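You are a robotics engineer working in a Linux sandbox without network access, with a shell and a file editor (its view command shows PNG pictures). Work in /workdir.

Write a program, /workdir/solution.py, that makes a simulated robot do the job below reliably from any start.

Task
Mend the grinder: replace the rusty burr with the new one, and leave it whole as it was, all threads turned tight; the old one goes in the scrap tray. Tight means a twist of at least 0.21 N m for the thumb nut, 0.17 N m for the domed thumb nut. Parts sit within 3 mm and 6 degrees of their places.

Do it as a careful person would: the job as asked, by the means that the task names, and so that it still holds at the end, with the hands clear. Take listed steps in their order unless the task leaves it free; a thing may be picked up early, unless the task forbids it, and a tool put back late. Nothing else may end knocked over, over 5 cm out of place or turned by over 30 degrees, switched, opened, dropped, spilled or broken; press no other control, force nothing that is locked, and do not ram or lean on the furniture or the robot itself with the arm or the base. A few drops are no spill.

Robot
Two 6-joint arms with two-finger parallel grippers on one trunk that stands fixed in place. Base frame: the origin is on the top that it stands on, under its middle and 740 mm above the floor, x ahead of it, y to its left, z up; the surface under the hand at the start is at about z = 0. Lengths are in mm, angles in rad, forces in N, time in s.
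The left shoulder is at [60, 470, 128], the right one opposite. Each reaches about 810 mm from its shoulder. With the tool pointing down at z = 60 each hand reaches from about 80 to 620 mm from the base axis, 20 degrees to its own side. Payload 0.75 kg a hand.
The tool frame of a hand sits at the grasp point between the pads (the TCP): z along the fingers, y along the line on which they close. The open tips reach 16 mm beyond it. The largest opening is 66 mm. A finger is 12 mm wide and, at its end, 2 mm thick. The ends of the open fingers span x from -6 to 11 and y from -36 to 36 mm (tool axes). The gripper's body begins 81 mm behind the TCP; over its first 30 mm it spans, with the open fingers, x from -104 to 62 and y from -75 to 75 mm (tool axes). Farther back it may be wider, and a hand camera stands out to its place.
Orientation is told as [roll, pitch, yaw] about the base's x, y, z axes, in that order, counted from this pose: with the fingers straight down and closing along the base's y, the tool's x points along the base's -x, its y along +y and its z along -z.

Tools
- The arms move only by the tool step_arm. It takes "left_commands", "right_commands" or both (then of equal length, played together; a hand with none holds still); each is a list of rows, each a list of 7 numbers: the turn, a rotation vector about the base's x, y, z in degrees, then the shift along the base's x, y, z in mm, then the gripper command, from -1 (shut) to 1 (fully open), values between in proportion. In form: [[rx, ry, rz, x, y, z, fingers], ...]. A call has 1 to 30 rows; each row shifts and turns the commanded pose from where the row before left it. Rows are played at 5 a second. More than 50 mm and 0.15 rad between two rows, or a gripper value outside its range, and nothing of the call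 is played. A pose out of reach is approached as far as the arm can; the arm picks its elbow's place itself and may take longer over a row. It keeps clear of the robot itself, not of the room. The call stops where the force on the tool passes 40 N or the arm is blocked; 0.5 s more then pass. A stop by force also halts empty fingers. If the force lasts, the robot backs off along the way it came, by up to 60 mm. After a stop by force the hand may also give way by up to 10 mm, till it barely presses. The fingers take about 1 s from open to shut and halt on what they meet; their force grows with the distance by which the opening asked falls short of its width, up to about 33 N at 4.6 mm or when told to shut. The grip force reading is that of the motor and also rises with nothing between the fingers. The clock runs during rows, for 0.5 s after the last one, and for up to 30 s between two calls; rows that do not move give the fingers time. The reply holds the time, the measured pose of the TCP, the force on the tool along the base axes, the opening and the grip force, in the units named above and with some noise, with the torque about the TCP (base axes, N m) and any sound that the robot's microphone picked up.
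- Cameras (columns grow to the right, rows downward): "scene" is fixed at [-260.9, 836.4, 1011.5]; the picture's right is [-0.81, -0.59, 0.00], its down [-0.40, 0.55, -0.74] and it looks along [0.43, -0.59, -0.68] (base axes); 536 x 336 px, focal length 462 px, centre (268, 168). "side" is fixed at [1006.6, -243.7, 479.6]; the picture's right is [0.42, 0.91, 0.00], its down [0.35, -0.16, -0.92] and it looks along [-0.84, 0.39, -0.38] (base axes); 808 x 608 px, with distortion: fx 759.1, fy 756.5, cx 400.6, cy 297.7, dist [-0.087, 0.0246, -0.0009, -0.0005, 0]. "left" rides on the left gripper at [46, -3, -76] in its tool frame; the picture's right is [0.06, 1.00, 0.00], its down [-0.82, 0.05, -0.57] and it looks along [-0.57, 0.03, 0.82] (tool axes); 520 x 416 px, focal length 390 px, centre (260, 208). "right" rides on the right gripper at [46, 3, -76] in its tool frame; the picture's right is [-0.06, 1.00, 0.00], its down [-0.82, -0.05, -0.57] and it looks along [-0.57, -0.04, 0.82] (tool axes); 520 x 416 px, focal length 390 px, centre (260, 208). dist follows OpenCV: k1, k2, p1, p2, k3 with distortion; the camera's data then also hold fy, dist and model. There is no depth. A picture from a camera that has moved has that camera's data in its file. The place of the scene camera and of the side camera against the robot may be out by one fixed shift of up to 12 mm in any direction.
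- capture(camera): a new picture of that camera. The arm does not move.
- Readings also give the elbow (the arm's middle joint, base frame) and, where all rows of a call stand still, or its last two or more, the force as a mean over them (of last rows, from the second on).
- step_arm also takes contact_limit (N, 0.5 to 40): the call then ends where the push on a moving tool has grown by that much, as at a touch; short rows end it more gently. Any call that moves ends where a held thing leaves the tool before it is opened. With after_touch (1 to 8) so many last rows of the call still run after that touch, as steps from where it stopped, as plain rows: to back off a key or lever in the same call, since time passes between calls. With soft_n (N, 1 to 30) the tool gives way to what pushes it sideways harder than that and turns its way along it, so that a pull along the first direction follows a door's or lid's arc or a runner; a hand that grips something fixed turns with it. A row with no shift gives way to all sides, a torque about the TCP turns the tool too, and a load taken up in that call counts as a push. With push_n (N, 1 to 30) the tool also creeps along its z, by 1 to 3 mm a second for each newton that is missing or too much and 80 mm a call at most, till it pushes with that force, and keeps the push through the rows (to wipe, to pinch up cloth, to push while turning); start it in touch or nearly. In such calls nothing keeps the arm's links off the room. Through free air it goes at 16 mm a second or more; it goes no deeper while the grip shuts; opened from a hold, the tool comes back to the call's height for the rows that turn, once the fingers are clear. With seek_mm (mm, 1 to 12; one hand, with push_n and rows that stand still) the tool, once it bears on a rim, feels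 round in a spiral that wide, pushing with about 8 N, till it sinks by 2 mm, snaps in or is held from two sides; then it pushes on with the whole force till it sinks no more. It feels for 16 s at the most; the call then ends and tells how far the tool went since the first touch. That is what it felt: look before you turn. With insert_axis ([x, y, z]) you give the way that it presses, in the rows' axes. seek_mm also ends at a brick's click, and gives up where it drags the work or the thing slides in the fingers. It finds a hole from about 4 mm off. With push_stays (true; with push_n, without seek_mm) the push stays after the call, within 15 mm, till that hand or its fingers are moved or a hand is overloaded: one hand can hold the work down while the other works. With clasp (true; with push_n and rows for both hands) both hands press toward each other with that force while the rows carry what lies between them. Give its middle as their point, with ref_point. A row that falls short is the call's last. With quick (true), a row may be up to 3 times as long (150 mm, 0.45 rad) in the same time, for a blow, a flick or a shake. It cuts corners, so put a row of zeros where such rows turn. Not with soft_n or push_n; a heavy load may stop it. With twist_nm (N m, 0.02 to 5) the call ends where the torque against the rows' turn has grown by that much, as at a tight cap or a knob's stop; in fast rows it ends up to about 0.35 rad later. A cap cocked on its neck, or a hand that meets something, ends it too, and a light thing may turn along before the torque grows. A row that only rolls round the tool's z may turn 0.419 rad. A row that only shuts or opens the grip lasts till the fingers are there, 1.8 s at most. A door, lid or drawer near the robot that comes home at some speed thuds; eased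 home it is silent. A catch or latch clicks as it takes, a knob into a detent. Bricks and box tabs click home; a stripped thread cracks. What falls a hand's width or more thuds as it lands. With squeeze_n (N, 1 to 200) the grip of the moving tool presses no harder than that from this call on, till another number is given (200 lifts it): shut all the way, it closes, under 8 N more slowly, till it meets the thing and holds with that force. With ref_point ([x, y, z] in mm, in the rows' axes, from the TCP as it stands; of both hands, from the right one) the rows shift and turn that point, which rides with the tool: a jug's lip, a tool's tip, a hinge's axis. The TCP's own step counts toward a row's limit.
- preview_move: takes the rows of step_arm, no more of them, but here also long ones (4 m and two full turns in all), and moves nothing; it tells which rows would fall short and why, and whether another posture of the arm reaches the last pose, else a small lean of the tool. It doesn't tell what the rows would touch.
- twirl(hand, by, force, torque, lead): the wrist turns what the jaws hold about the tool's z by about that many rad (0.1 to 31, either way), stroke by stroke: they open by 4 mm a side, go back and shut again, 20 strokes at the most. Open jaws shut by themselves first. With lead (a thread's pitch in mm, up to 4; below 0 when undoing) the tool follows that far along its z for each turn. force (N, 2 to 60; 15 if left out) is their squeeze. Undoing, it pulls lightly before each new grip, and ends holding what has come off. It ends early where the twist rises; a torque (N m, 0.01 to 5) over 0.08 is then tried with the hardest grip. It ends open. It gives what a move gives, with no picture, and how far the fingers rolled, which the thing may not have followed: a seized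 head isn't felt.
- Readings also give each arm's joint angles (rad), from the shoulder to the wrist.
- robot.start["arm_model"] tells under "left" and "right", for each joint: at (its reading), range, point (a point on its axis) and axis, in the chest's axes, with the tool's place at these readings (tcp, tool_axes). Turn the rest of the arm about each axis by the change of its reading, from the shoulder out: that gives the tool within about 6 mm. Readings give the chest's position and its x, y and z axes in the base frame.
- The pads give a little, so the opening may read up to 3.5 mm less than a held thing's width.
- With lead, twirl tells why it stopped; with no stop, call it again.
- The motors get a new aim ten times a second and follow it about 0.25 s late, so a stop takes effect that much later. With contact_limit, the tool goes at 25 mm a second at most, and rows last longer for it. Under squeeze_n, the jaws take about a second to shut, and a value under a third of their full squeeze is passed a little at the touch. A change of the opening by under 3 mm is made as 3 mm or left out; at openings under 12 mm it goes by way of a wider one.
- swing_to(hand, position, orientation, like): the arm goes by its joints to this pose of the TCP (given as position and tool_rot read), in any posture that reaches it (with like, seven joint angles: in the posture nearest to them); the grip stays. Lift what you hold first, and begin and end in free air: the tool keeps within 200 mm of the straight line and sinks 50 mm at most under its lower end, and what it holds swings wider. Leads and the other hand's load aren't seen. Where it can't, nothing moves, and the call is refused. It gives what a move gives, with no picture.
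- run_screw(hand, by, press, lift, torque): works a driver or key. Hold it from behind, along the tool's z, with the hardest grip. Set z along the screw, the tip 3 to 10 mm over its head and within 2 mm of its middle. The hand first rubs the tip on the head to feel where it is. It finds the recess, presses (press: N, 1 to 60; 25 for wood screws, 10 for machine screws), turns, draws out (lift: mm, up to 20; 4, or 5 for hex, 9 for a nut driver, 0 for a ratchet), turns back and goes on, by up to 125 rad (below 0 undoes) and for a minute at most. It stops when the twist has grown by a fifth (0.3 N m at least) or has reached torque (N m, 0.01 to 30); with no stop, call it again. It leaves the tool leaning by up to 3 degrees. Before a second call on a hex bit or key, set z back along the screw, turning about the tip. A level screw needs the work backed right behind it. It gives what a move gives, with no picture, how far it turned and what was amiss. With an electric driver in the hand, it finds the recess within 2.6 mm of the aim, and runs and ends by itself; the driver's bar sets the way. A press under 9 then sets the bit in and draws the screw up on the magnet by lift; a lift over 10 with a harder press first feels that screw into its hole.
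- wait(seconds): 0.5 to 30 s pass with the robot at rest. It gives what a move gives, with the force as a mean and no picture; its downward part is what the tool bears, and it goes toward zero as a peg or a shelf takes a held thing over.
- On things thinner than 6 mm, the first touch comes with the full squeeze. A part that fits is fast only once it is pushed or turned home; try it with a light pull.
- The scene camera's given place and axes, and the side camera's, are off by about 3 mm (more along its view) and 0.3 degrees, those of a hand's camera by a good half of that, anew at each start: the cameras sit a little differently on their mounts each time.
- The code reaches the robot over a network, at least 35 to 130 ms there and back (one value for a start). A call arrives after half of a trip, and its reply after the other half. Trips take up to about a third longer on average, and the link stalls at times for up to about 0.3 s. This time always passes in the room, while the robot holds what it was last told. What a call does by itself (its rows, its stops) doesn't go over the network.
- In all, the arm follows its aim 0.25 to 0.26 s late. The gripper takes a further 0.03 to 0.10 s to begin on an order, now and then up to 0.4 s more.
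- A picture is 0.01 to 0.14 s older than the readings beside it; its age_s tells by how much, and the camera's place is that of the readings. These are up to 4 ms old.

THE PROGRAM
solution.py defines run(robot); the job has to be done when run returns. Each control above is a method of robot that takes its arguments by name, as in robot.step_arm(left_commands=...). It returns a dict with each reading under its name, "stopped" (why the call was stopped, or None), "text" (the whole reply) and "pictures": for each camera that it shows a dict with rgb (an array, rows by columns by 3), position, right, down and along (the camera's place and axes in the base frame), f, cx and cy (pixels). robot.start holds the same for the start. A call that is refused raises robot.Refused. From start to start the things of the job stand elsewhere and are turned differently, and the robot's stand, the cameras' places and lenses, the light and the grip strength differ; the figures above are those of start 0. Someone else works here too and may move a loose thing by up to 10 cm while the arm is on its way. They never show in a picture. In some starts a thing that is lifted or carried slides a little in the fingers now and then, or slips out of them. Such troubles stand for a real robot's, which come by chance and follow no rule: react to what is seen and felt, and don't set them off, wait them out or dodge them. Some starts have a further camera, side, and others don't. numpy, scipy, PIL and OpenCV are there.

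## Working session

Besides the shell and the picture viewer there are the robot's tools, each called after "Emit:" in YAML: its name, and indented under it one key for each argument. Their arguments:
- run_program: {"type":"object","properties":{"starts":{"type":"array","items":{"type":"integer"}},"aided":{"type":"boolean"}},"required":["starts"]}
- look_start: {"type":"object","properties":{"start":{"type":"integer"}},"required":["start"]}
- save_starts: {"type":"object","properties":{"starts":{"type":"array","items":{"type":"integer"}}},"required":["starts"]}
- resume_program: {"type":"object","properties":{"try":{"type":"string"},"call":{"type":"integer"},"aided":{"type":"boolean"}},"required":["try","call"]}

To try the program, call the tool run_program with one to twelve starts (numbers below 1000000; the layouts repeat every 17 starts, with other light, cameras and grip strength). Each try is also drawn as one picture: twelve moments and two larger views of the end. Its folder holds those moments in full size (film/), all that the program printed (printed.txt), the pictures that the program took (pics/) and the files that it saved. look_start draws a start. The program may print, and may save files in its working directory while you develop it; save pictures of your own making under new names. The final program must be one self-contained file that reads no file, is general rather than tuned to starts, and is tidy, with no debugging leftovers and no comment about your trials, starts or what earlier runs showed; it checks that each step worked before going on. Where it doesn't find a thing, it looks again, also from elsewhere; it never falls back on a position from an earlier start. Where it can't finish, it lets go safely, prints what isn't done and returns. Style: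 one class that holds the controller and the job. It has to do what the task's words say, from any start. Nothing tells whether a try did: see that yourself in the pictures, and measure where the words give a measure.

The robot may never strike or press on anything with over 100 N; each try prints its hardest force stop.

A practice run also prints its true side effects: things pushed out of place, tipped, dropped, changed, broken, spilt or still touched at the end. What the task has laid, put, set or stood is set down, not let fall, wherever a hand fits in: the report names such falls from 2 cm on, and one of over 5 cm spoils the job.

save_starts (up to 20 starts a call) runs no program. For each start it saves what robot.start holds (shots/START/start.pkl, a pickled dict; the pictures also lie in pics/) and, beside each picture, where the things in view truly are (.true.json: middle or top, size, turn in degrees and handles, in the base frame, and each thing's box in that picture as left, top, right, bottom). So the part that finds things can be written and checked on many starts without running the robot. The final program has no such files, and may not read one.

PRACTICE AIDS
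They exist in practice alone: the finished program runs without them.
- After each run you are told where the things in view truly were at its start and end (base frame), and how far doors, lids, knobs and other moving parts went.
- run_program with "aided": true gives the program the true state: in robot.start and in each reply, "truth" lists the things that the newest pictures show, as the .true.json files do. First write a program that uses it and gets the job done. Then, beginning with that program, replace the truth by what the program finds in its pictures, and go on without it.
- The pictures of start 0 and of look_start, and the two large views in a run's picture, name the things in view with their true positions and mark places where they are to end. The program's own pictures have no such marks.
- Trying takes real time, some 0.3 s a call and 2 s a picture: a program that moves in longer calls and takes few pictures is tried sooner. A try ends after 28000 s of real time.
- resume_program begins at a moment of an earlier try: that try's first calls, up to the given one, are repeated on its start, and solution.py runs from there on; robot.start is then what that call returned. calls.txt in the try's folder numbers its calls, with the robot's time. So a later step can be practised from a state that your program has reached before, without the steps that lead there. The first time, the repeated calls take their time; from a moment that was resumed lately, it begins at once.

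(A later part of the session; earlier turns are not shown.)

```bash
cd /workdir; ls -la; wc -l p*.py dev/*.py; cat solution.py; head -c 6000 runs/005_start13/printed.txt
```

```text
total 128
drwxr-xr-x  9 agent agent  4096 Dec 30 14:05 .
drwxr-xr-x 22 root  root   4096 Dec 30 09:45 ..
drwxr-xr-x  2 agent agent  4096 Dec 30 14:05 __pycache__
-rwxr-xr-x  1 agent agent    51 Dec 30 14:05 build.sh
-rw-r--r--  1 agent agent 30863 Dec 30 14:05 core.py
drwxr-xr-x  3 agent agent  4096 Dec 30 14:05 dev
-rwxr-xr-x  1 agent agent   447 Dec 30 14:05 m.sh
-rw-r--r--  1 agent agent   995 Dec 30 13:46 mont.py
-rw-r--r--  1 agent agent  2380 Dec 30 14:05 p1_geom.py
-rw-r--r--  1 agent agent  5188 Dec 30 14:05 p2_shapes.py
-rw-r--r--  1 agent agent  1483 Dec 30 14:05 p3_models.py
-rw-r--r--  1 agent agent  3684 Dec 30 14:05 p4_pics.py
-rw-r--r--  1 agent agent  8377 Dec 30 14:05 p5_arm.py
-rw-r--r--  1 agent agent  9751 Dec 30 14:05 p6_see.py
drwxr-xr-x  2 agent agent  4096 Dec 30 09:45 pics
drwxr-xr-x  8 agent agent  4096 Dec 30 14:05 runs
drwxr-xr-x 19 agent agent  4096 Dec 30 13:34 shots
-rw-r--r--  1 agent agent  1492 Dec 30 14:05 solution.py
drwxr-xr-x  3 agent agent  4096 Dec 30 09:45 start0
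drwxr-xr-x  2 agent agent  4096 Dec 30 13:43 v
   89 p1_geom.py
  111 p2_shapes.py
   33 p3_models.py
   68 p4_pics.py
  157 p5_arm.py
  168 p6_see.py
   28 dev/ba0.py
   59 dev/ba1.py
   51 dev/ba2.py
   83 dev/ba3.py
   49 dev/dbg.py
   36 dev/kin.py
   85 dev/vis.py
 1017 total
import sys; sys.path.insert(0,'/workdir/dev')
from dbg import *
def run(robot):
    j=Dev(robot)
    try: go(j,robot)
    finally: j.save()
def brief(r,h): return {k[len(h)+1:]:r[k] for k in r if k.startswith(h) and k[len(h)+1:] in('position','tool_rot','force','wrist_torque','grip_width','gripper_force')}
def truth(r,n): return [(t['centre'],t['yaw'],t['tilt']) for t in r.get('truth',[]) if t['name']==n]
def go(j,robot):
    j.from_truth()
    for h in HANDS: print(j.find_fingers(h), j.things[h+' camera'].pose[:3,3])
    j.move('right',down(300,-330,300,0))
    h='left'; B=j.where('body'); c=B[:3,3]; az=j.azimuth(h,c)
    j.move(h,down(*(c[:2]-30*heading(az)[:2]),270,az)); j.look(h,50)
    j.go(h,down(*c[:2],230,az+0.8)); j.look(h)
    j.go(h,down(*c[:2],230,az-0.8)); j.look(h)
    j.go(h,down(*c[:2],212,az),opening=42); j.look(h)
    j.go(h,down(*c[:2],185,az)); j.look(h)
    j.settle(h,down(*c[:2],185,az)); j.look(h)
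    j.play(h,[],opening=0,rest=3,squeeze_n=15); print(brief(j.reply,h)); j.look(h)
    for i in range(5):
        r=j.reply=robot.twirl(hand=h,by=-6.28,force=25,lead=-1.5); print(r['text'].split('clock')[0], [l for l in r['text'].split('\n') if not l.startswith(('left_','right_','chest'))], brief(r,h)); j.forget_aim(h)
        v=j.look(h); print(truth(robot.capture(camera=h),'domed thumb nut'))
        if r[h+'_grip_width']<26: break
    j.play(h,[shifted(j.arms[h].aim,UP*k*4) for k in range(1,8)],opening=0 if r[h+'_grip_width']<26 else 40); j.look(h)
namespace(count=162, share=np.float64(0.9971819707221222)) [ 45.94  -2.72 -75.64]
namespace(count=156, share=np.float64(1.0)) [ 47.47   3.23 -77.52]
  #3 t=4 l  tcp [341.4 188.8 272.4] err [-1.1 -1.4  0.5] [-0.6 -0.7 -0.3] body:120/0.88 board:129/0.98 hopper:139/0.83 first nut:41/1.00 second nut:38/1.00
     settle False 6 [ 0.1 -0.5  0.2] [-0.4  0.1 -0. ]
  #4 t=13 l  tcp [370.2 167.4 230.3] err [-0.8 -1.3  1. ] [-0.7 -0.7 -0.2] body:91/0.89 board:58/0.93 hopper:151/0.79 first nut:43/1.00 second nut:34/1.00
     settle False 6 [ 0.4 -0.5  0.5] [-0.2 -0.3 -0.1]
  #5 t=23 l  tcp [369.7 167.9 230. ] err [-1.  -1.   1.5] [-0.8 -0.7 -0.2] body:113/0.94 board:183/1.00 hopper:118/0.96 second nut:44/0.99
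     settle False 6 [ 0.   0.7 -2.2] [ 0.4  0.4 -0.3]
  #6 t=32 l  tcp [370.  165.9 214.1] err [-0.7 -1.2  1.4] [-0.9 -0.6 -0.2] body:102/0.91 board:83/0.95 hopper:143/0.83 first nut:10/1.00 second nut:1/1.00
     settle False 6 [-0.6 -0.2 -0.1] [ 0.1 -0.  -0.1]
  #7 t=41 l  tcp [370.9 167.  185. ] err [-0.4 -1.1  1.3] [-0.9 -0.5 -0.1] body:93/0.70 board:50/0.78 hopper:113/0.85 first nut:19/1.00
     settle False 6 [ 0.4  0.1 -1.8] [ 0.2  0.  -0.1]
  #8 t=47 l  tcp [369.6 166.8 186.8] err [-0.2 -1.2  1.3] [-0.9 -0.6 -0. ] body:93/0.71 board:49/0.81 hopper:119/0.85 first nut:19/1.00
{'position': [371.2, 167.5, 185.6], 'tool_rot': [0.014, 0.007, -0.777], 'force': [-9.6, 8.4, 0.1], 'wrist_torque': [-0.2, -0.22, 0.01], 'grip_width': 24.5, 'gripper_force': 12.5}
  #9 t=49 l  tcp [370.1 166.9 187.1] err [-0.3 -1.2  1.5] [-0.9 -0.6 -0.1] body:87/0.70 board:35/0.69 hopper:112/0.85 first nut:18/1.00
 ['clock: 94.1', 'fingers rolled: -6.283', 'strokes: 5'] {'position': [371.9, 167.8, 187.5], 'tool_rot': [0.021, -0.009, 0.063], 'force': [1.2, -1.7, 1.0], 'wrist_torque': [0.14, 0.22, 0.0], 'grip_width': 37.8, 'gripper_force': 0.0}
  #10 t=94 l  tcp [370.9 167.  188.7] err [-0.2 -1.3  1.2] [-0.9 -0.6 -0. ] body:50/0.82 board:7/0.71 hopper:139/0.72 first nut:32/1.00 second nut:44/0.99
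[([370.0, 167.0, 177.0], -108.0, 0)]
 ['clock: 165.5', 'fingers rolled: -6.283', 'strokes: 8'] {'position': [371.0, 167.6, 188.4], 'tool_rot': [0.001, -0.026, 1.335], 'force': [-2.9, 2.3, -2.5], 'wrist_torque': [-0.22, -0.22, 0.01], 'grip_width': 37.0, 'gripper_force': 0.0}
  #11 t=166 l  tcp [369.8 167.3 189.8] err [-0.6 -1.1  1.4] [-1.  -0.7 -0.1] body:88/0.91 board:88/1.00 hopper:101/0.95 first nut:44/1.00
[([370.0, 167.0, 178.0], -112.0, 0)]
 ['clock: 250.6', 'fingers rolled: -4.852', 'strokes: 5'] {'position': [371.1, 168.6, 190.0], 'tool_rot': [0.002, -0.03, 1.576], 'force': [-0.6, -0.2, 0.3], 'wrist_torque': [-0.12, -0.09, 0.03], 'grip_width': 66.0, 'gripper_force': 0.1}
  #12 t=251 l  tcp [370.  168.2 191.4] err [-0.6 -1.   1.4] [-0.9 -0.7 -0.2] body:115/0.93 board:127/1.00 hopper:134/0.95 first nut:49/1.00
[([370.0, 167.0, 179.0], 163.0, 0)]
 ['clock: 284.8', 'fingers rolled: -6.283', 'strokes: 3'] {'position': [370.9, 167.0, 191.5], 'tool_rot': [0.005, -0.028, 1.557], 'force': [-2.4, 2.8, -2.6], 'wrist_torque': [-0.23, -0.18, 0.01], 'grip_width': 37.8, 'gripper_force': 0.1}
  #13 t=285 l  tcp [369.8 166.5 192.9] err [-0.4 -1.2  1.4] [-1.  -0.7 -0.2] body:99/0.90 board:84/1.00 hopper:108/1.00 first nut:47/1.00
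[([370.0, 167.0, 180.0], 163.0, 0)]
 ['clock: 323.9', 'fingers rolled: -6.283', 'strokes: 3'] {'position': [371.3, 169.5, 191.6], 'tool_rot': [0.01, -0.031, 1.513], 'force': [-2.5, 0.9, -0.4], 'wrist_torque': [-0.16, -0.14, -0.02], 'grip_width': 38.0, 'gripper_force': 0.0}
  #14 t=324 l  tcp [370.1 169.  193.1] err [-0.5 -1.2  1.5] [-1.  -0.6 -0.2] body:88/0.91 board:78/1.00 hopper:104/0.98 first nut:50/1.00
[([370.0, 167.0, 181.0], 163.0, 0)]
  #15 t=326 l  tcp [369.5 169.5 216.6] err [-0.6 -1.2  1.6] [-1.  -0.7 -0.2] body:77/0.90 board:86/1.00 hopper:108/0.97 first nut:46/1.00
```

```bash
cd /workdir; cat p1_geom.py p2_shapes.py p3_models.py
```

```text
"""Mend the grinder: take it apart, swap the rusty burr for the new one, and put it together.

The arms' readings are only roughly true, so the hand cameras do the measuring: the edges of a
3-D model of every thing are fitted to each picture, and one Kalman filter keeps the poses of
the things, the error of each arm and the mount of each camera. Lengths are in mm, angles in rad.
"""
from types import SimpleNamespace as Record

import cv2
import numpy as np
from scipy.interpolate import CubicSpline
from scipy.spatial.transform import Rotation

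# ---------------------------------------------------------------------------- poses

UP = np.array([0.0, 0.0, 1.0])
TOOL_DOWN = np.diag([-1.0, 1.0, -1.0])


def turn(vector):
    return Rotation.from_rotvec(vector).as_matrix()


def turn_of(matrix):
    return Rotation.from_matrix(matrix).as_rotvec()


def frame(axes=np.eye(3), place=(0, 0, 0)):
    pose = np.eye(4)
    pose[:3, :3], pose[:3, 3] = axes, place
    return pose


def upright(x, y, z, yaw=0.0):
    return frame(turn(yaw * UP), (x, y, z))


def inverse(pose):
    return frame(pose[:3, :3].T, -pose[:3, :3].T @ pose[:3, 3])


def carry(pose, points):
    return np.asarray(points, float) @ pose[:3, :3].T + pose[:3, 3]


def shifted(pose, by):
    return frame(pose[:3, :3], pose[:3, 3] + by)


def nudged(pose, step):
    """The pose moved by a six-vector: a shift, and a turn about its own origin."""
    return frame(turn(step[3:]) @ pose[:3, :3], pose[:3, 3] + step[:3])


def gap(pose, goal):
    """The six-vector that nudges a pose into the goal."""
    return np.r_[goal[:3, 3] - pose[:3, 3], turn_of(goal[:3, :3] @ pose[:3, :3].T)]


def unit(vectors):
    vectors = np.asarray(vectors, float)
    return vectors / np.maximum(np.linalg.norm(vectors, axis=-1, keepdims=True), 1e-9)


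def wrap(angle, period=2 * np.pi):
    return (angle + period / 2) % period - period / 2


def bearing(vector):
    return np.arctan2(vector[1], vector[0])


def heading(angle):
    return np.array([np.cos(angle), np.sin(angle), 0.0])


def yaw_of(pose):
    return bearing(pose[:3, 1]) - np.pi / 2


def tilt_of(pose):
    return np.arccos(np.clip(pose[2, 2], -1, 1))


def spread(xy=0.0, z=0.0, tilt=0.0, yaw=0.0):
    """Covariance of a pose from its standard deviations in mm and degrees."""
    return np.diag(np.r_[xy, xy, z, np.radians([tilt, tilt, yaw])] ** 2)


# ---------------------------------------------------------------------------- shapes

# How the inner side of an edge differs from its outer side, as (lightness, warmth of colour).
ANY, LIGHT, DARK, WARM, COLD = range(5)
CONTRAST = np.array([(0, 0), (1, 0), (-1, 0), (0, 1), (0, -1)], float)


def line(start, end, outward, contrast=ANY):
    return "line", contrast, np.array(start, float), np.array(end, float), np.array(outward, float)


def circle(radius, z, contrast=ANY, x=0, y=0):
    """A level circle; a negative radius is the rim of a hole."""
    return "circle", contrast, np.array([x, y, z], float), radius


def flank(low, high, contrast=ANY, x=0, y=0):
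    """The two outlines of a cone between two (radius, z) pairs."""
    return "flank", contrast, np.array([x, y, 0.0]), low, high


def rectangle(half_x, half_y, z, contrast=ANY, y=0, side=1):
    corners = [(-half_x, y - half_y, z), (half_x, y - half_y, z), (half_x, y + half_y, z), (-half_x, y + half_y, z)]
    return [line(corners[i], corners[(i + 1) % 4], side * heading((i - 1) * np.pi / 2), contrast) for i in range(4)]


def dome(profile, contrast=ANY, x=0, y=0):
    """The outline of a smooth round body given by its (radius, z) profile."""
    return "dome", contrast, np.array([x, y, 0.0]), np.array(profile, float)


def block(half_x, half_y, low, high, y=0):
    return "block", np.array([-half_x, y - half_y, low]), np.array([half_x, y + half_y, high])


def drum(radius, low, high, x=0, y=0):
    return "drum", np.array([x, y]), radius, low, high


def trace(edge, eye, step):
    """Points along an edge as seen from the eye, with its direction and outward side at each."""
    kind, _, at, *rest = edge
    if kind == "line":
        count = max(2, int(np.linalg.norm(rest[0] - at) / step))
        points = at + np.outer((np.arange(count) + 0.5) / count, rest[0] - at)
        return points, np.tile(unit(rest[0] - at), (count, 1)), np.tile(rest[1], (count, 1))
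    if kind == "circle":
        angles = np.linspace(0, 2 * np.pi, max(10, int(2 * np.pi * abs(rest[0]) / step)), endpoint=False)
        radial = np.c_[np.cos(angles), np.sin(angles), 0 * angles]
        return at + abs(rest[0]) * radial, np.cross(UP, radial), np.sign(rest[0]) * radial
    eye = eye - at
    if kind == "flank":
        count = max(2, int(np.hypot(*np.subtract(*rest)) / step))
        share = (np.arange(count) + 0.5) / count
        radius, z = (rest[0] + np.outer(share, np.subtract(rest[1], rest[0]))).T
        slope = np.full(count, (rest[1][0] - rest[0][0]) / (rest[1][1] - rest[0][1]))
    else:
        knots = np.arange(len(rest[0]))
        fine = np.linspace(0, knots[-1], 400)
        curve = CubicSpline(knots, rest[0])
        (radius, z), rate = curve(fine).T, curve(fine, 1)
        slope = rate[:, 0] / np.maximum(rate[:, 1], 1e-6)
    cosine = (radius + slope * (eye[2] - z)) / max(np.hypot(*eye[:2]), 1e-6)
    keep = np.abs(cosine) < 1
    radius, z, slope, cosine = radius[keep], z[keep], slope[keep], cosine[keep]
    angles = bearing(eye) + np.r_[-np.arccos(cosine), np.arccos(cosine)[::-1]]
    radius, z, slope = (np.r_[v, v[::-1]][:, None] for v in (radius, z, slope))
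    radial = np.c_[np.cos(angles), np.sin(angles), 0 * angles]
    points, outward = radius * radial + z * UP, unit(radial - slope * UP)
    along = unit(np.cross(outward, eye - points))
    keep = slice(None)
    if kind == "dome":
        walked = np.cumsum(np.linalg.norm(np.diff(points, axis=0, prepend=points[:1]), axis=1))
        keep = np.unique(walked // step, return_index=True)[1]
    return (at + points)[keep], along[keep], outward[keep]


def hidden(solids, points, eye):
    """Which points have one of the solids between them and the eye."""
    reach = np.linalg.norm(eye - points, axis=1)
    rays = unit(eye - points)
    rays[np.abs(rays) < 1e-9] = 1e-9
    blocked = np.zeros(len(points), bool)
    for kind, *size in solids:
        if kind == "block":
            a, b = (size[0] - points) / rays, (size[1] - points) / rays
            enter, leave = np.minimum(a, b).max(1), np.maximum(a, b).min(1)
        else:
            centre, radius, low, high = size
            off, level = points[:, :2] - centre, (rays[:, :2] ** 2).sum(1)
            middle = -(off * rays[:, :2]).sum(1)
            half = np.sqrt(np.maximum(middle ** 2 - level * ((off ** 2).sum(1) - radius ** 2), 0))
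            a, b = (low - points[:, 2]) / rays[:, 2], (high - points[:, 2]) / rays[:, 2]
            enter = np.maximum((middle - half) / level, np.minimum(a, b))
            leave = np.minimum((middle + half) / level, np.maximum(a, b))
        blocked |= np.minimum(leave, reach) > np.maximum(enter, 0) + 0.3
    return blocked


def finger_edges(opening):
    """The straight outlines of both fingers, in the tool's frame."""
    edges = []
    for side in (-1, 1):
        def spot(x, out, z):
            return x, side * (opening / 2 + out), z
        edges += [line(spot(-1.9, 0.2, 17.1), spot(-17.1, 4.45, -25), (-1, 0, 0)),
                  line(spot(7.0, 0.2, 17.1), spot(-1.9, 0.2, 17.1), (0, -side, 0)),
                  line(spot(8.2, 1.6, 17.1), spot(13.5, 13.9, -10), (1, 0, 0))]
    return edges


BOARD_TOP = 12.0
LID_TOP = 90.0
STUD_X = 64.0

SHAPES = {
    "board": Record(edges=rectangle(390, 145.3, 0, WARM, side=-1), solids=[]),
    "tray": Record(edges=rectangle(55, 45, 20, WARM), solids=[]),
    "body": Record(
        edges=rectangle(83.6, 55.6, -1, WARM) + rectangle(78, 50, -75, WARM) + [circle(31.7, 0.3, COLD)],
        solids=[block(82, 54, -8, -1.5), block(77, 49, -78, -1.5), drum(6, 0, 83),
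                drum(8, 0, 20, x=STUD_X), drum(8, 0, 20, x=-STUD_X)]),
    "burr": Record(edges=[], solids=[drum(15, 0, 12), drum(10, 12, 25.5)]),
    "ring": Record(edges=[], solids=[drum(26.5, 0, 19.5)]),
    "hopper": Record(
        edges=[circle(29.05, 40), circle(-26.7, 40, LIGHT)] + rectangle(76.7, 13.2, 4, WARM),
        solids=[drum(28, 0, 39.5), block(76, 12.5, 0, 3.5)]),
    "nut": Record(edges=[circle(14.1, 17), circle(-3, 17, LIGHT)], solids=[drum(13.3, 0, 16.5)]),
    "crank": Record(edges=[], solids=[block(11, 11, 0, 11.5), block(8, 35, 3, 8, y=-43), drum(11.5, 8, 36, y=-70)]),
    "cap": Record(edges=[], solids=[drum(12.5, 0, 20)]),
}

# Every part of the grinder: its shape, and its seat as seen from the middle of the lid.
PARTS = {
    "rusty burr": ("burr", (0, 0, 0)),
    "new burr": ("burr", (0, 0, 0)),
    "ring": ("ring", (0, 0, 0)),
    "hopper": ("hopper", (0, 0, 20)),
    "first nut": ("nut", (-STUD_X, 0, 24)),
    "second nut": ("nut", (STUD_X, 0, 24)),
    "crank": ("crank", (0, 0, 64)),
    "domed nut": ("cap", (0, 0, 76)),
}
```

```bash
cd /workdir; cat p4_pics.py p5_arm.py
```

```text
# ---------------------------------------------------------------------------- pictures

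def develop(picture):
    """A picture as lightness and warmth of colour, whose steps a colour cast leaves alone."""
    rgb = picture["rgb"].astype(np.float32)
    layers = np.dstack([0.25 * np.sqrt(rgb.mean(2) + 4), np.log((rgb[..., 0] + 14) / (rgb[..., 2] + 14))])
    return Record(rgb=rgb, layers=cv2.GaussianBlur(layers, (0, 0), 0.8), f=picture["f"],
                  centre=np.array([picture["cx"], picture["cy"]]) - 0.5, size=np.array(rgb.shape[1::-1]), maps={})


def project(view, camera, points):
    local = carry(inverse(camera), points)
    return view.f * local[..., :2] / np.maximum(local[..., 2:], 1e-3) + view.centre


def sample(image, pixels):
    pixels = pixels.astype(np.float32)
    return cv2.remap(image, pixels[..., 0], pixels[..., 1], cv2.INTER_LINEAR, borderMode=cv2.BORDER_REPLICATE)


def step_strength(steps, contrast):
    """Size of steps in (lightness, warmth), and whether they have the expected sense."""
    size = np.hypot(steps[..., 0], steps[..., 1])
    return size, ((steps * contrast).sum(-1) >= 0.25 * size * np.abs(contrast).sum(-1))


def crossings(view, seen, reach):
    """Offset and strength of the picture's edges along the normal through each model point."""
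    offsets = np.arange(-reach - 2, reach + 3)
    pixels = seen.pixels[:, None] + offsets[:, None] * seen.normals[:, None]
    sideways = 1.5 * seen.normals[:, None, ::-1] * (-1, 1)
    profile = sum(sample(view.layers, pixels + k * sideways) for k in (-1, 0, 1)) / 3
    size, right_sense = step_strength(profile[:, :-2] - profile[:, 2:], CONTRAST[seen.contrast][:, None])
    before, here, after = size[:, :-2], size[:, 1:-1], size[:, 2:]
    peak = (here >= before) & (here > after) & right_sense[:, 1:-1]
    fraction = np.clip(0.5 * (before - after) / np.minimum(before - 2 * here + after, -1e-6), -0.5, 0.5)
    return offsets[2:-2] + fraction, np.where(peak, np.clip((here - 0.03) / 0.15, 0, 1), 0)


def edge_map(view, direction, contrast, margin):
    """How well each pixel's surroundings show an edge facing one of 16 directions."""
    if (direction, contrast, margin) not in view.maps:
        if "slopes" not in view.maps:
            view.maps["slopes"] = [cv2.Sobel(view.layers, cv2.CV_32F, *order) / 4 for order in ((1, 0), (0, 1))]
        across, down = view.maps["slopes"]
        c, s = heading(direction * np.pi / 8)[:2].astype(np.float32)
        size, right_sense = step_strength(-c * across - s * down, CONTRAST[contrast].astype(np.float32))
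        purity = size ** 2 / ((across ** 2 + down ** 2).sum(2) + 1e-6)
        score = np.clip((size - 0.04) / 0.15, 0, 1) * purity ** 4 * right_sense
        score = cv2.GaussianBlur(cv2.dilate(score, np.ones((3, 3), np.uint8)), (0, 0), 1.0)
        view.maps[direction, contrast, margin] = np.pad(score - cv2.blur(score, (25, 25)) / 2, margin)
    return view.maps[direction, contrast, margin]


def slide(view, seen, reach):
    """The shift in pixels at which the model points lie best on edges, and their summed score."""
    total = np.zeros((reach + 1, reach + 1), np.float32)
    directions = np.round(bearing(seen.normals.T) * 8 / np.pi).astype(int) % 16
    for (u, v), direction, contrast in zip(np.round(seen.pixels).astype(int), directions, seen.contrast):
        total += edge_map(view, direction, contrast, reach)[v:v + 2 * reach + 1:2, u:u + 2 * reach + 1:2]
    row, column = np.unravel_index(total.argmax(), total.shape)
    return 2.0 * np.array([column, row]) - reach, total[row, column]


def subset(seen, keep):
    return Record(**{key: value[keep] for key, value in vars(seen).items()})


# ---------------------------------------------------------------------------- the robot

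HANDS = ("left", "right")
JOINTS = [0, 1, 3, 4, 5, 6]
DEAD_BAND = np.array([3, 14, 7, 4, 5, 4]) * 1e-3
FULL_OPENING = 66.0
ARM_LENGTH = 606.0
HAND_LENGTH = 200.0


class GrinderRepair:
    """Controller of both arms, the model of the scene, and the job itself."""

    def __init__(self, robot):
        self.robot = robot
        self.reply = robot.start
        self.arms = {hand: self.describe_arm(hand) for hand in HANDS}
        self.things = {}
        self.covariance = np.zeros((0, 0))
        for hand in HANDS:
            picture = robot.start["pictures"][hand]
            axes = Rotation.from_matrix(np.array([picture[k] for k in ("right", "down", "along")]).T).as_matrix()
            mount = inverse(self.reading(hand)) @ frame(axes, picture["position"])
            self.enter(hand, None, None, frame(), spread(4, 3, 2.5, 1.5))
            self.enter(hand + " camera", None, hand, mount, spread(2, 2, 0.2, 0.2))
            self.enter(hand + " fingers", Record(edges=finger_edges(FULL_OPENING), solids=[]), hand, frame())

    # ------------------------------------------------------------------------ kinematics

    def describe_arm(self, hand):
        model, chest = self.reply["arm_model"][hand], np.array(self.reply["chest position"])
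        points = np.array(model["point"])[JOINTS] + chest
        axes = Rotation.from_matrix(np.array(model["tool_axes"]).T).as_matrix()
        return Record(angles=np.array(model["at"])[JOINTS], limits=np.array(model["range"])[JOINTS],
                      points=points, axes=unit(np.array(model["axis"])[JOINTS]), shoulder=points[1],
                      tool=frame(axes, model["tcp"] + chest), aim=self.reading(hand), opening=FULL_OPENING,
                      slack=np.zeros(6), last_look=self.reading(hand))

    def reading(self, hand):
        """The pose of the tool as the motors tell it."""
        axes = Rotation.from_euler("xyz", self.reply[hand + "_tool_rot"]).as_matrix() @ TOOL_DOWN
        return frame(axes, self.reply[hand + "_position"])

    def forward(self, hand, angles):
        """Tool pose and Jacobian at these joint angles."""
        arm, pose, axes, points = self.arms[hand], frame(), [], []
        for point, axis, change in zip(arm.points, arm.axes, angles - arm.angles):
            axes.append(pose[:3, :3] @ axis)
            points.append(carry(pose, point))
            swing = turn(axis * change)
            pose = pose @ frame(swing, point - swing @ point)
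        pose = pose @ arm.tool
        return pose, np.vstack([np.cross(axes, pose[:3, 3] - points).T, np.transpose(axes)])

    def joint_angles(self, hand, pose):
        """The joint angles for a pose near the present one."""
        angles = np.array(self.reply[hand + "_joint angles"])[JOINTS]
        weights = np.repeat([1, HAND_LENGTH], 3)
        for _ in range(6):
            now, jacobian = self.forward(hand, angles)
            jacobian = jacobian * weights[:, None]
            angles = angles + np.linalg.solve(jacobian.T @ jacobian + 25 * np.eye(6), jacobian.T @ (gap(now, pose) * weights))
        return angles

    def azimuth(self, hand, place):
        return bearing(np.asarray(place)[:2] - self.arms[hand].shoulder[:2])

    def twist(self, hand, pose):
        """How far the wrist is rolled from its middle at this pose."""
        return wrap(yaw_of(pose) - self.azimuth(hand, pose[:3, 3]))

    def stretch(self, hand, pose):
        """Distance from the shoulder to the wrist at this true tool pose."""
        wrist = carry(self.as_read(hand, pose), (0, 0, -HAND_LENGTH))
        return np.linalg.norm(wrist - self.arms[hand].shoulder)

    def arm_error(self, hand, place):
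        """The arm's error as a six-vector; it turns with the arm about the shoulder."""
        axes = turn(self.azimuth(hand, place) * UP)
        return (gap(frame(), self.things[hand].pose).reshape(2, 3) @ axes.T).ravel()

    def as_read(self, hand, pose):
        """What the motors tell when the tool truly has this pose."""
        return nudged(pose, -self.arm_error(hand, pose[:3, 3]))

    # ------------------------------------------------------------------------ moving

    def play(self, hand, poses, opening=None, rest=0, **options):
        """Lead the arm's aim through the poses, one a row; returns why it stopped, if it did."""
        arm = self.arms[hand]
        arm.opening = arm.opening if opening is None else opening
        grip = float(np.clip(2 * arm.opening / FULL_OPENING - 1, -1, 1))
        poses = [arm.aim, *poses]
        poses += poses[-1:] * rest
        for first in range(0, len(poses) - 1, 30):
            batch = poses[first:first + 31]
            steps = [gap(a, b) for a, b in zip(batch, batch[1:])]
            rows = [[*np.degrees(s[3:]).tolist(), *s[:3].tolist(), grip] for s in steps]
            before = self.joint_angles(hand, self.reading(hand))
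            asked = self.joint_angles(hand, batch[-1]) - self.joint_angles(hand, batch[0])
            self.reply = self.robot.step_arm(**{hand + "_commands": rows}, **options)
            moved = self.joint_angles(hand, self.reading(hand)) - before
            arm.slack = np.clip(arm.slack + asked - moved, -DEAD_BAND, DEAD_BAND)
            arm.aim = batch[-1]
            if self.reply["stopped"] or "push_n" in options:
                self.forget_aim(hand)
            if self.reply["stopped"]:
                return self.reply["stopped"]
        return None

    def forget_aim(self, hand):
        """After the robot has led the arm by itself, its aim is about where the arm is."""
        self.arms[hand].aim, self.arms[hand].slack = self.reading(hand), np.zeros(6)

    def path(self, hand, start, goal, pace):
        """Poses along a straight line, turning the way that the wrist's range allows."""
        swing = sum(sign * (self.twist(hand, pose) + self.azimuth(hand, pose[:3, 3])) for sign, pose in ((1, goal), (-1, start)))
        rest = turn_of(turn(-swing * UP) @ goal[:3, :3] @ start[:3, :3].T)
        shift = goal[:3, 3] - start[:3, 3]
        count = int(max(np.linalg.norm(shift) / pace, (abs(swing) + np.linalg.norm(rest)) / 0.14)) + 1
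        return [frame(turn(s * swing * UP) @ turn(s * rest) @ start[:3, :3], start[:3, 3] + s * shift)
                for s in np.arange(1, count + 1) / count]

    def move(self, hand, *goals, pace=30, opening=None, **options):
        """Pass through these true tool poses, to within some millimetres."""
        poses = [self.arms[hand].aim]
        for goal in goals:
            poses += self.path(hand, poses[-1], self.as_read(hand, goal), pace)
        return self.play(hand, poses[1:], opening, **options)

    def settle(self, hand, goal, level=0.3, height=1.0, tries=6):
        """Bring the tool to a true pose close by, taking up each joint's dead band."""
        arm = self.arms[hand]
        for _ in range(tries):
            miss = gap(self.where(hand), goal)
            if np.hypot(*miss[:2]) < level and abs(miss[2]) < height and np.linalg.norm(miss[3:]) < 0.01 + 0.01 * level:
                return True
            need = self.joint_angles(hand, self.as_read(hand, goal)) - self.joint_angles(hand, self.reading(hand))
            take_up = np.clip(need / 0.002, -1, 1) ** 2 * (np.sign(need) * DEAD_BAND - arm.slack)
            jacobian = self.forward(hand, self.joint_angles(hand, arm.aim))[1]
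            aim = nudged(arm.aim, miss + jacobian @ (0.7 * take_up))
            if self.play(hand, self.path(hand, arm.aim, aim, 4), rest=1):
                return False
        return False

    def go(self, hand, goal, pace=20, opening=None, **tolerance):
        """Go straight to a true pose, slowing down before it, and settle there."""
        miss = gap(self.where(hand), goal)
        distance = np.linalg.norm(miss[:3])
        goals = self.path(hand, self.arms[hand].aim, self.as_read(hand, goal), pace)
        if distance > 12:
            near = shifted(self.as_read(hand, goal), -8 * unit(miss[:3]))
            goals = self.path(hand, self.arms[hand].aim, near, pace) + self.path(hand, near, self.as_read(hand, goal), 3)
        if (distance > 12 or np.linalg.norm(miss[3:]) > 0.1 or opening is not None) and self.play(hand, goals, opening):
            return False
        return self.settle(hand, goal, **tolerance)
```

```bash
cd /workdir; cat p6_see.py dev/dbg.py; cat build.sh m.sh mont.py
```

```text
    # ------------------------------------------------------------------------ the model of the scene

    def enter(self, name, shape, on, pose, doubt=spread()):
        """Put a thing into the model, or start afresh with it: its pose relative to what it is on."""
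        if name not in self.things:
            size = len(self.covariance)
            self.covariance = np.pad(self.covariance, (0, 6))
            self.things[name] = Record(slot=slice(size, size + 6), shape=shape)
        thing = self.things[name]
        thing.on, thing.pose, thing.known = on, pose, True
        self.covariance[thing.slot], self.covariance[:, thing.slot] = 0, 0
        self.doubt(name, doubt)

    def doubt(self, name, more):
        """Add to the uncertainty of a thing; it is given in the base's axes."""
        axes = np.eye(6) if name in HANDS else np.kron(np.eye(2), self.basis(name))
        slot = self.things[name].slot
        self.covariance[slot, slot] += axes.T @ more @ axes

    def hand_over(self, name, to, doubt):
        """From now on the thing moves with another (or with nothing)."""
        self.enter(name, None, to, inverse(self.where(to)) @ self.where(name), doubt)

    def where(self, name):
        """The true pose of a thing in the base frame."""
        if name is None:
            return frame()
        if name in HANDS:
            return nudged(self.reading(name), self.arm_error(name, self.reply[name + "_position"]))
        return self.where(self.things[name].on) @ self.things[name].pose

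    def basis(self, name):
        """The axes in which the filter counts a thing's errors."""
        if name in HANDS:
            return turn(self.azimuth(name, self.reply[name + "_position"]) * UP)
        return self.where(self.things[name].on)[:3, :3]

    def chain(self, name):
        return [] if name is None else [name] + self.chain(self.things[name].on)

    def correct(self, poses, change):
        for name, thing in self.things.items():
            thing.pose = nudged(poses[name], change[thing.slot])

    def poses(self):
        return {name: thing.pose for name, thing in self.things.items()}

    # ------------------------------------------------------------------------ seeing

    def photograph(self, hand):
        arm, now = self.arms[hand], self.reading(hand)
        travel = gap(arm.last_look, now)
        distance, swing = np.linalg.norm(travel[:3]), np.linalg.norm(travel[3:])
        drift = min(0.25 + 0.012 * distance + 0.4 * swing, 2.5)
        self.doubt(hand, spread(drift, drift, 0.06 + 0.15 * drift, 0.1 + 0.15 * drift))
        arm.last_look = now
        return self.as_view(hand, self.robot.capture(camera=hand)["pictures"][hand])

    def as_view(self, hand, picture):
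        view = develop(picture)
        view.hand, view.opening = hand, self.reply[hand + "_grip_width"]
        camera, view.fingers = self.things[hand + " camera"].pose, np.zeros(view.rgb.shape[:2], np.uint8)
        edges = finger_edges(view.opening)
        for finger in (edges[:3], edges[3:]):
            ends = [edge[2] + share * (edge[3] - edge[2]) for edge in finger for share in (0, 1)]
            tips = project(view, camera, ends)
            far = [tips[i] + 700 * unit(tips[i + 1] - tips[i]) for i in (0, 4)]
            cv2.fillConvexPoly(view.fingers, cv2.convexHull(np.vstack([tips, far]).astype(np.int32)), 1)
        view.fingers = cv2.dilate(view.fingers, np.ones((11, 11), np.uint8))
        return view

    def edges_in(self, view, names, spacing=4.5):
        """The points of these things' edges that the model expects to be visible."""
        camera = self.where(view.hand + " camera")
        eye, rows = camera[:3, 3], []
        for index, name in enumerate(names):
            pose = self.where(name)
            local = carry(inverse(pose), eye)
            step = spacing * np.linalg.norm(local) / view.f
            for edge in self.things[name].shape.edges:
                points, along, outward = trace(edge, local, step)
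                rows.append((carry(pose, points), along @ pose[:3, :3].T, outward @ pose[:3, :3].T,
                             np.full(len(points), edge[1]), np.full(len(points), index)))
        points, along, outward, contrast, owner = (np.concatenate(column) for column in zip(*rows))
        pixels = project(view, camera, points)
        normals = unit(project(view, camera, points + 0.1 * along) - pixels)[:, ::-1] * (1, -1)
        normals *= np.copysign(1, ((project(view, camera, points + 0.1 * outward) - pixels) * normals).sum(1))[:, None]
        seen = Record(points=points, pixels=pixels, normals=normals, contrast=contrast, owner=owner)
        seen = subset(seen, ((points - eye) @ camera[:3, 2] > 20) & (pixels > 3).all(1) & (pixels < view.size - 4).all(1))
        if names == [view.hand + " fingers"]:
            return seen
        local = carry(inverse(self.where(view.hand)), seen.points)
        between = np.abs(local[:, 1]) < view.opening / 2 + 0.1 * np.clip(17 - local[:, 2], 0, 40) - 0.5
        blocked = (view.fingers[tuple(seen.pixels[:, ::-1].astype(int).T)] > 0) & ~(between & (local[:, 2] < 17))
        for name, thing in self.things.items():
            if thing.known and thing.shape and thing.shape.solids:
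                into = inverse(self.where(name))
                blocked |= hidden(thing.shape.solids, carry(into, seen.points), carry(into, eye))
        return subset(seen, ~blocked)

    def sensitivity(self, view, names, seen, directions):
        """How far each point moves in the picture, along its direction, with every unknown."""
        camera = self.where(view.hand + " camera")
        local = carry(inverse(camera), seen.points)
        slope = np.c_[directions, -(directions * local[:, :2]).sum(1) / local[:, 2]] * view.f / local[:, 2:]
        slope = slope @ camera[:3, :3].T
        jacobian = np.zeros((len(local), len(self.covariance)))
        movers = [(seen.owner == i, name, 1) for i, name in enumerate(names)]
        for rows, name, sign in movers + [(np.ones(len(local), bool), view.hand + " camera", -1)]:
            for link in self.chain(name) if rows.any() else ():
                axes, lever = self.basis(link), seen.points[rows] - self.where(link)[:3, 3]
                jacobian[rows, self.things[link].slot] += sign * np.c_[slope[rows] @ axes, np.cross(lever, slope[rows]) @ axes]
        return jacobian

    def first_guess(self, view, names, reach):
        """The likeliest change of the unknowns that slides these things onto their edges."""
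        seen = self.edges_in(view, names)
        if len(seen.points) < 12:
            return np.zeros(len(self.covariance))
        shift, _ = slide(view, seen, reach)
        jacobian = np.array([self.sensitivity(view, names, seen, np.tile(axis, (len(seen.points), 1))).mean(0) for axis in np.eye(2)])
        return self.covariance @ jacobian.T @ np.linalg.solve(jacobian @ self.covariance @ jacobian.T + np.eye(2), shift)

    def fit(self, view, names, change=None, widest=12.0):
        """Fit the things' edges to the picture and update the filter; returns the support of each."""
        size, before = len(self.covariance), self.poses()
        change = np.zeros(size) if change is None else change
        information = np.zeros((size, size))
        for share, least in ((1.3, 2.5), (1.0, 2.5), (0.7, 2), (0.45, 2), (0.3, 1.5), (0.15, 1.2), (0, 1), (0, 1)):
            self.correct(before, change)
            seen = self.edges_in(view, names)
            if len(seen.points) < 6:
                self.correct(before, 0 * change)
                return {name: Record(count=0, share=0.0) for name in names}
            jacobian = self.sensitivity(view, names, seen, seen.normals)
            expected = np.sqrt(np.maximum(((jacobian @ self.covariance) * jacobian).sum(1), 0))
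            width = np.maximum(share * np.minimum(expected, widest), least)
            offsets, strength = crossings(view, seen, int(2.5 * width.max()) + 1)
            votes = strength * np.exp(-0.5 * (offsets / width[:, None]) ** 2)
            total = votes.sum(1)
            residual = (votes * offsets).sum(1) / (total + 1e-9)
            weighted = jacobian.T * total / (total + 0.15) / (1.5 + width) ** 2
            information = weighted @ jacobian
            change = np.linalg.solve(np.eye(size) + self.covariance @ information, self.covariance @ (weighted @ residual + information @ change))
        self.correct(before, change)
        updated = np.linalg.solve(np.eye(size) + self.covariance @ information, self.covariance)
        self.covariance = (updated + updated.T) / 2
        hits = np.minimum(2 * total, 1)
        return {name: Record(count=int((seen.owner == i).sum()), share=hits[seen.owner == i].sum() / max((seen.owner == i).sum(), 1))
                for i, name in enumerate(names)}

    def visible(self):
        return [name for name, thing in self.things.items()
                if thing.known and thing.shape and thing.shape.edges and not name.endswith("fingers")]

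    def find_fingers(self, hand):
        """Learn from the fingers in the first picture how the camera sits on the hand."""
        view, names = self.as_view(hand, self.robot.start["pictures"][hand]), [hand + " fingers"]
        return self.fit(view, names, self.first_guess(view, names, 24), widest=6)[names[0]]

    def look(self, hand, reach=0):
        """Take a picture and bring the model up to date with it."""
        view = self.photograph(hand)
        fixed = [name for name in self.visible() if not set(self.chain(name)) & set(HANDS)]
        guess = self.first_guess(view, fixed, reach) if reach else None
        view.support = self.fit(view, self.visible(), guess, widest=6 if reach else 12)
        return view

import sys,pickle,os,time
sys.path.insert(0,'/workdir')
from core import *
import core
np.set_printoptions(precision=2,suppress=True,linewidth=200)
def overlay(job,view,names=None,s=1.5,gamma=0.65):
    im=cv2.resize((255*(view.rgb[:,:,::-1]/255.)**gamma).astype(np.uint8),None,fx=s,fy=s,interpolation=cv2.INTER_CUBIC)
    names=names or job.visible()
    if not names: return im
    seen=job.edges_in(view,names)
    if len(seen.points):
        off,st=crossings(view,seen,4); hit=(st*np.exp(-off**2/2)).sum(1)>0.25
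        for p,k in zip(seen.pixels,hit): cv2.circle(im,tuple(int(round(a*16)) for a in (p+.5)*s-.5),13,(0,255,0) if k else (0,0,255),-1,cv2.LINE_AA,4)
    return im
def snapshot(job):
    return dict(reply={k:v for k,v in job.reply.items() if k not in('pictures',)},things={n:(t.on,t.pose.copy(),t.known) for n,t in job.things.items()},cov=job.covariance.copy())
class Dev(GrinderRepair):
    def __init__(s,robot):
        s.n=0; s.shots=[]; s.verbose=True
        os.makedirs('o',exist_ok=True)
        super().__init__(robot)
    def as_view(s,hand,picture):
        v=super().as_view(hand,picture); s.n+=1; v.n=s.n; v.rec=dict(n=s.n,hand=hand,picture=picture,before=snapshot(s)); s.shots.append(v.rec); return v
    def note(s,v,tag=''):
        v.rec['after']=snapshot(s); v.rec['tag']=tag
        im=overlay(s,v); cv2.putText(im,'%d %s %s'%(v.n,v.hand,tag),(5,18),0,0.6,(0,255,255),1); cv2.imwrite('o/%03d.jpg'%v.n,im,[1,92])
        e=gap(frame(),s.things[v.hand].pose)
        print('  #%d t=%.0f %s %s tcp'%(v.n,s.reply['clock'],v.hand[0],tag),s.where(v.hand)[:3,3].round(1),'err',e[:3].round(1),np.degrees(e[3:]).round(1),' '.join('%s:%d/%.2f'%(k,a.count,a.share) for k,a in getattr(v,'support',{}).items() if a.count))
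    def look(s,hand,*a,**k):
        v=super().look(hand,*a,**k); s.note(v); return v
    def settle(s,hand,goal,*a,**k):
        s.steps=0; r=super().settle(hand,goal,*a,**k); m=gap(s.where(hand),goal)
        if s.verbose: print('     settle',r,s.steps,m[:3].round(1),np.degrees(m[3:]).round(1))
        return r
    def play(s,hand,*a,**k):
        s.steps=getattr(s,'steps',0)+1
        r=super().play(hand,*a,**k)
        if r: print('     STOP',r,s.reply[hand+'_force'],s.where(hand)[:3,3])
        return r
    def save(s): pickle.dump(({k:v for k,v in s.robot.start.items()},s.shots),open('shots.pkl','wb'))
    def from_truth(s):
        tr={t['name']:t for t in s.robot.start['truth']}
        g=tr['spice grinder body']; b=tr['grey work board']
        s.enter('body',SHAPES['body'],None,upright(*g['centre'][:2],LID_TOP,np.radians(g['yaw'])),spread(.3,0,0,.3))
        s.enter('board',SHAPES['board'],None,upright(*b['centre'][:2],BOARD_TOP,np.radians(b['yaw'])),spread(1,0,0,.5))
        for n,(sh,seat) in PARTS.items():
            if n!='new burr': s.enter(n,SHAPES[sh],'body',frame(place=seat),spread(.2,.1,0,.2))
        return tr
def down(x,y,z,yaw): return frame(turn(yaw*UP)@TOOL_DOWN,(x,y,z))
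#!/bin/bash
cd /workdir; cat p[0-9]_*.py > core.py
#!/bin/bash
# m.sh run cols scale n n n
cd /workdir; python3 - "$@" <<'P'
import sys,glob,cv2,numpy as np
d=sorted(glob.glob('runs/%s*'%sys.argv[1]))[-1]; c=int(sys.argv[2]); s=float(sys.argv[3])
ims=[cv2.resize(cv2.imread('%s/o/%03d.jpg'%(d,int(n))),None,fx=s,fy=s,interpolation=cv2.INTER_AREA) for n in sys.argv[4:]]
while len(ims)%c: ims.append(ims[0]*0)
cv2.imwrite('v/a.png',np.vstack([np.hstack(ims[r:r+c]) for r in range(0,len(ims),c)]))
P
import sys,cv2,numpy as np,glob,os
def mont(files,out,cols=3,scale=1.0,rot=False,gamma=1.0):
    ims=[]
    for f in files:
        im=cv2.imread(f)
        if gamma!=1: im=(255*(im/255.)**gamma).astype(np.uint8)
        if rot: im=cv2.rotate(im,cv2.ROTATE_180)
        im=cv2.resize(im,(int(520*scale),int(416*scale)),interpolation=cv2.INTER_CUBIC if scale>1 else cv2.INTER_AREA)
        cv2.putText(im,os.path.basename(f)[:-4],(5,18),0,0.55,(0,255,255),1)
        ims.append(im)
    while len(ims)%cols: ims.append(ims[0]*0)
    cv2.imwrite(out,np.vstack([np.hstack(ims[r:r+cols]) for r in range(0,len(ims),cols)]))
if __name__=='__main__':
    import argparse
    a=argparse.ArgumentParser(); a.add_argument('files',nargs='+'); a.add_argument('-o',default='v/a.png'); a.add_argument('-c',type=int,default=3); a.add_argument('-s',type=float,default=1); a.add_argument('-r',action='store_true'); a.add_argument('-g',type=float,default=1)
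    a=a.parse_args(); mont(a.files,a.o,a.c,a.s,a.r,a.g)
```

```bash
cd /workdir; ./m.sh 005 3 0.7 3 4 6 7 10 15; ls runs/005_start13; cat runs/005_start13/calls.txt | tail -30
```

```text
calls.txt
film
film.png
o
pics
printed.txt
shots.pkl
solution.py
32 38.6 s step_arm
33 39.6 s step_arm
34 40.6 s step_arm
35 40.7 s capture
36 41.8 s step_arm
37 43.0 s step_arm
38 44.0 s step_arm
39 45.0 s step_arm
40 46.0 s step_arm
41 47.0 s step_arm
42 47.1 s capture
43 49.4 s step_arm
44 49.4 s capture
45 94.1 s twirl
46 94.2 s capture
47 94.3 s capture
48 165.5 s twirl
49 165.6 s capture
50 165.8 s capture
51 250.6 s twirl
52 250.7 s capture
53 250.9 s capture
54 284.8 s twirl
55 284.9 s capture
56 285.0 s capture
57 323.9 s twirl
58 324.0 s capture
59 324.1 s capture
60 326.1 s step_arm
61 326.2 s capture
```

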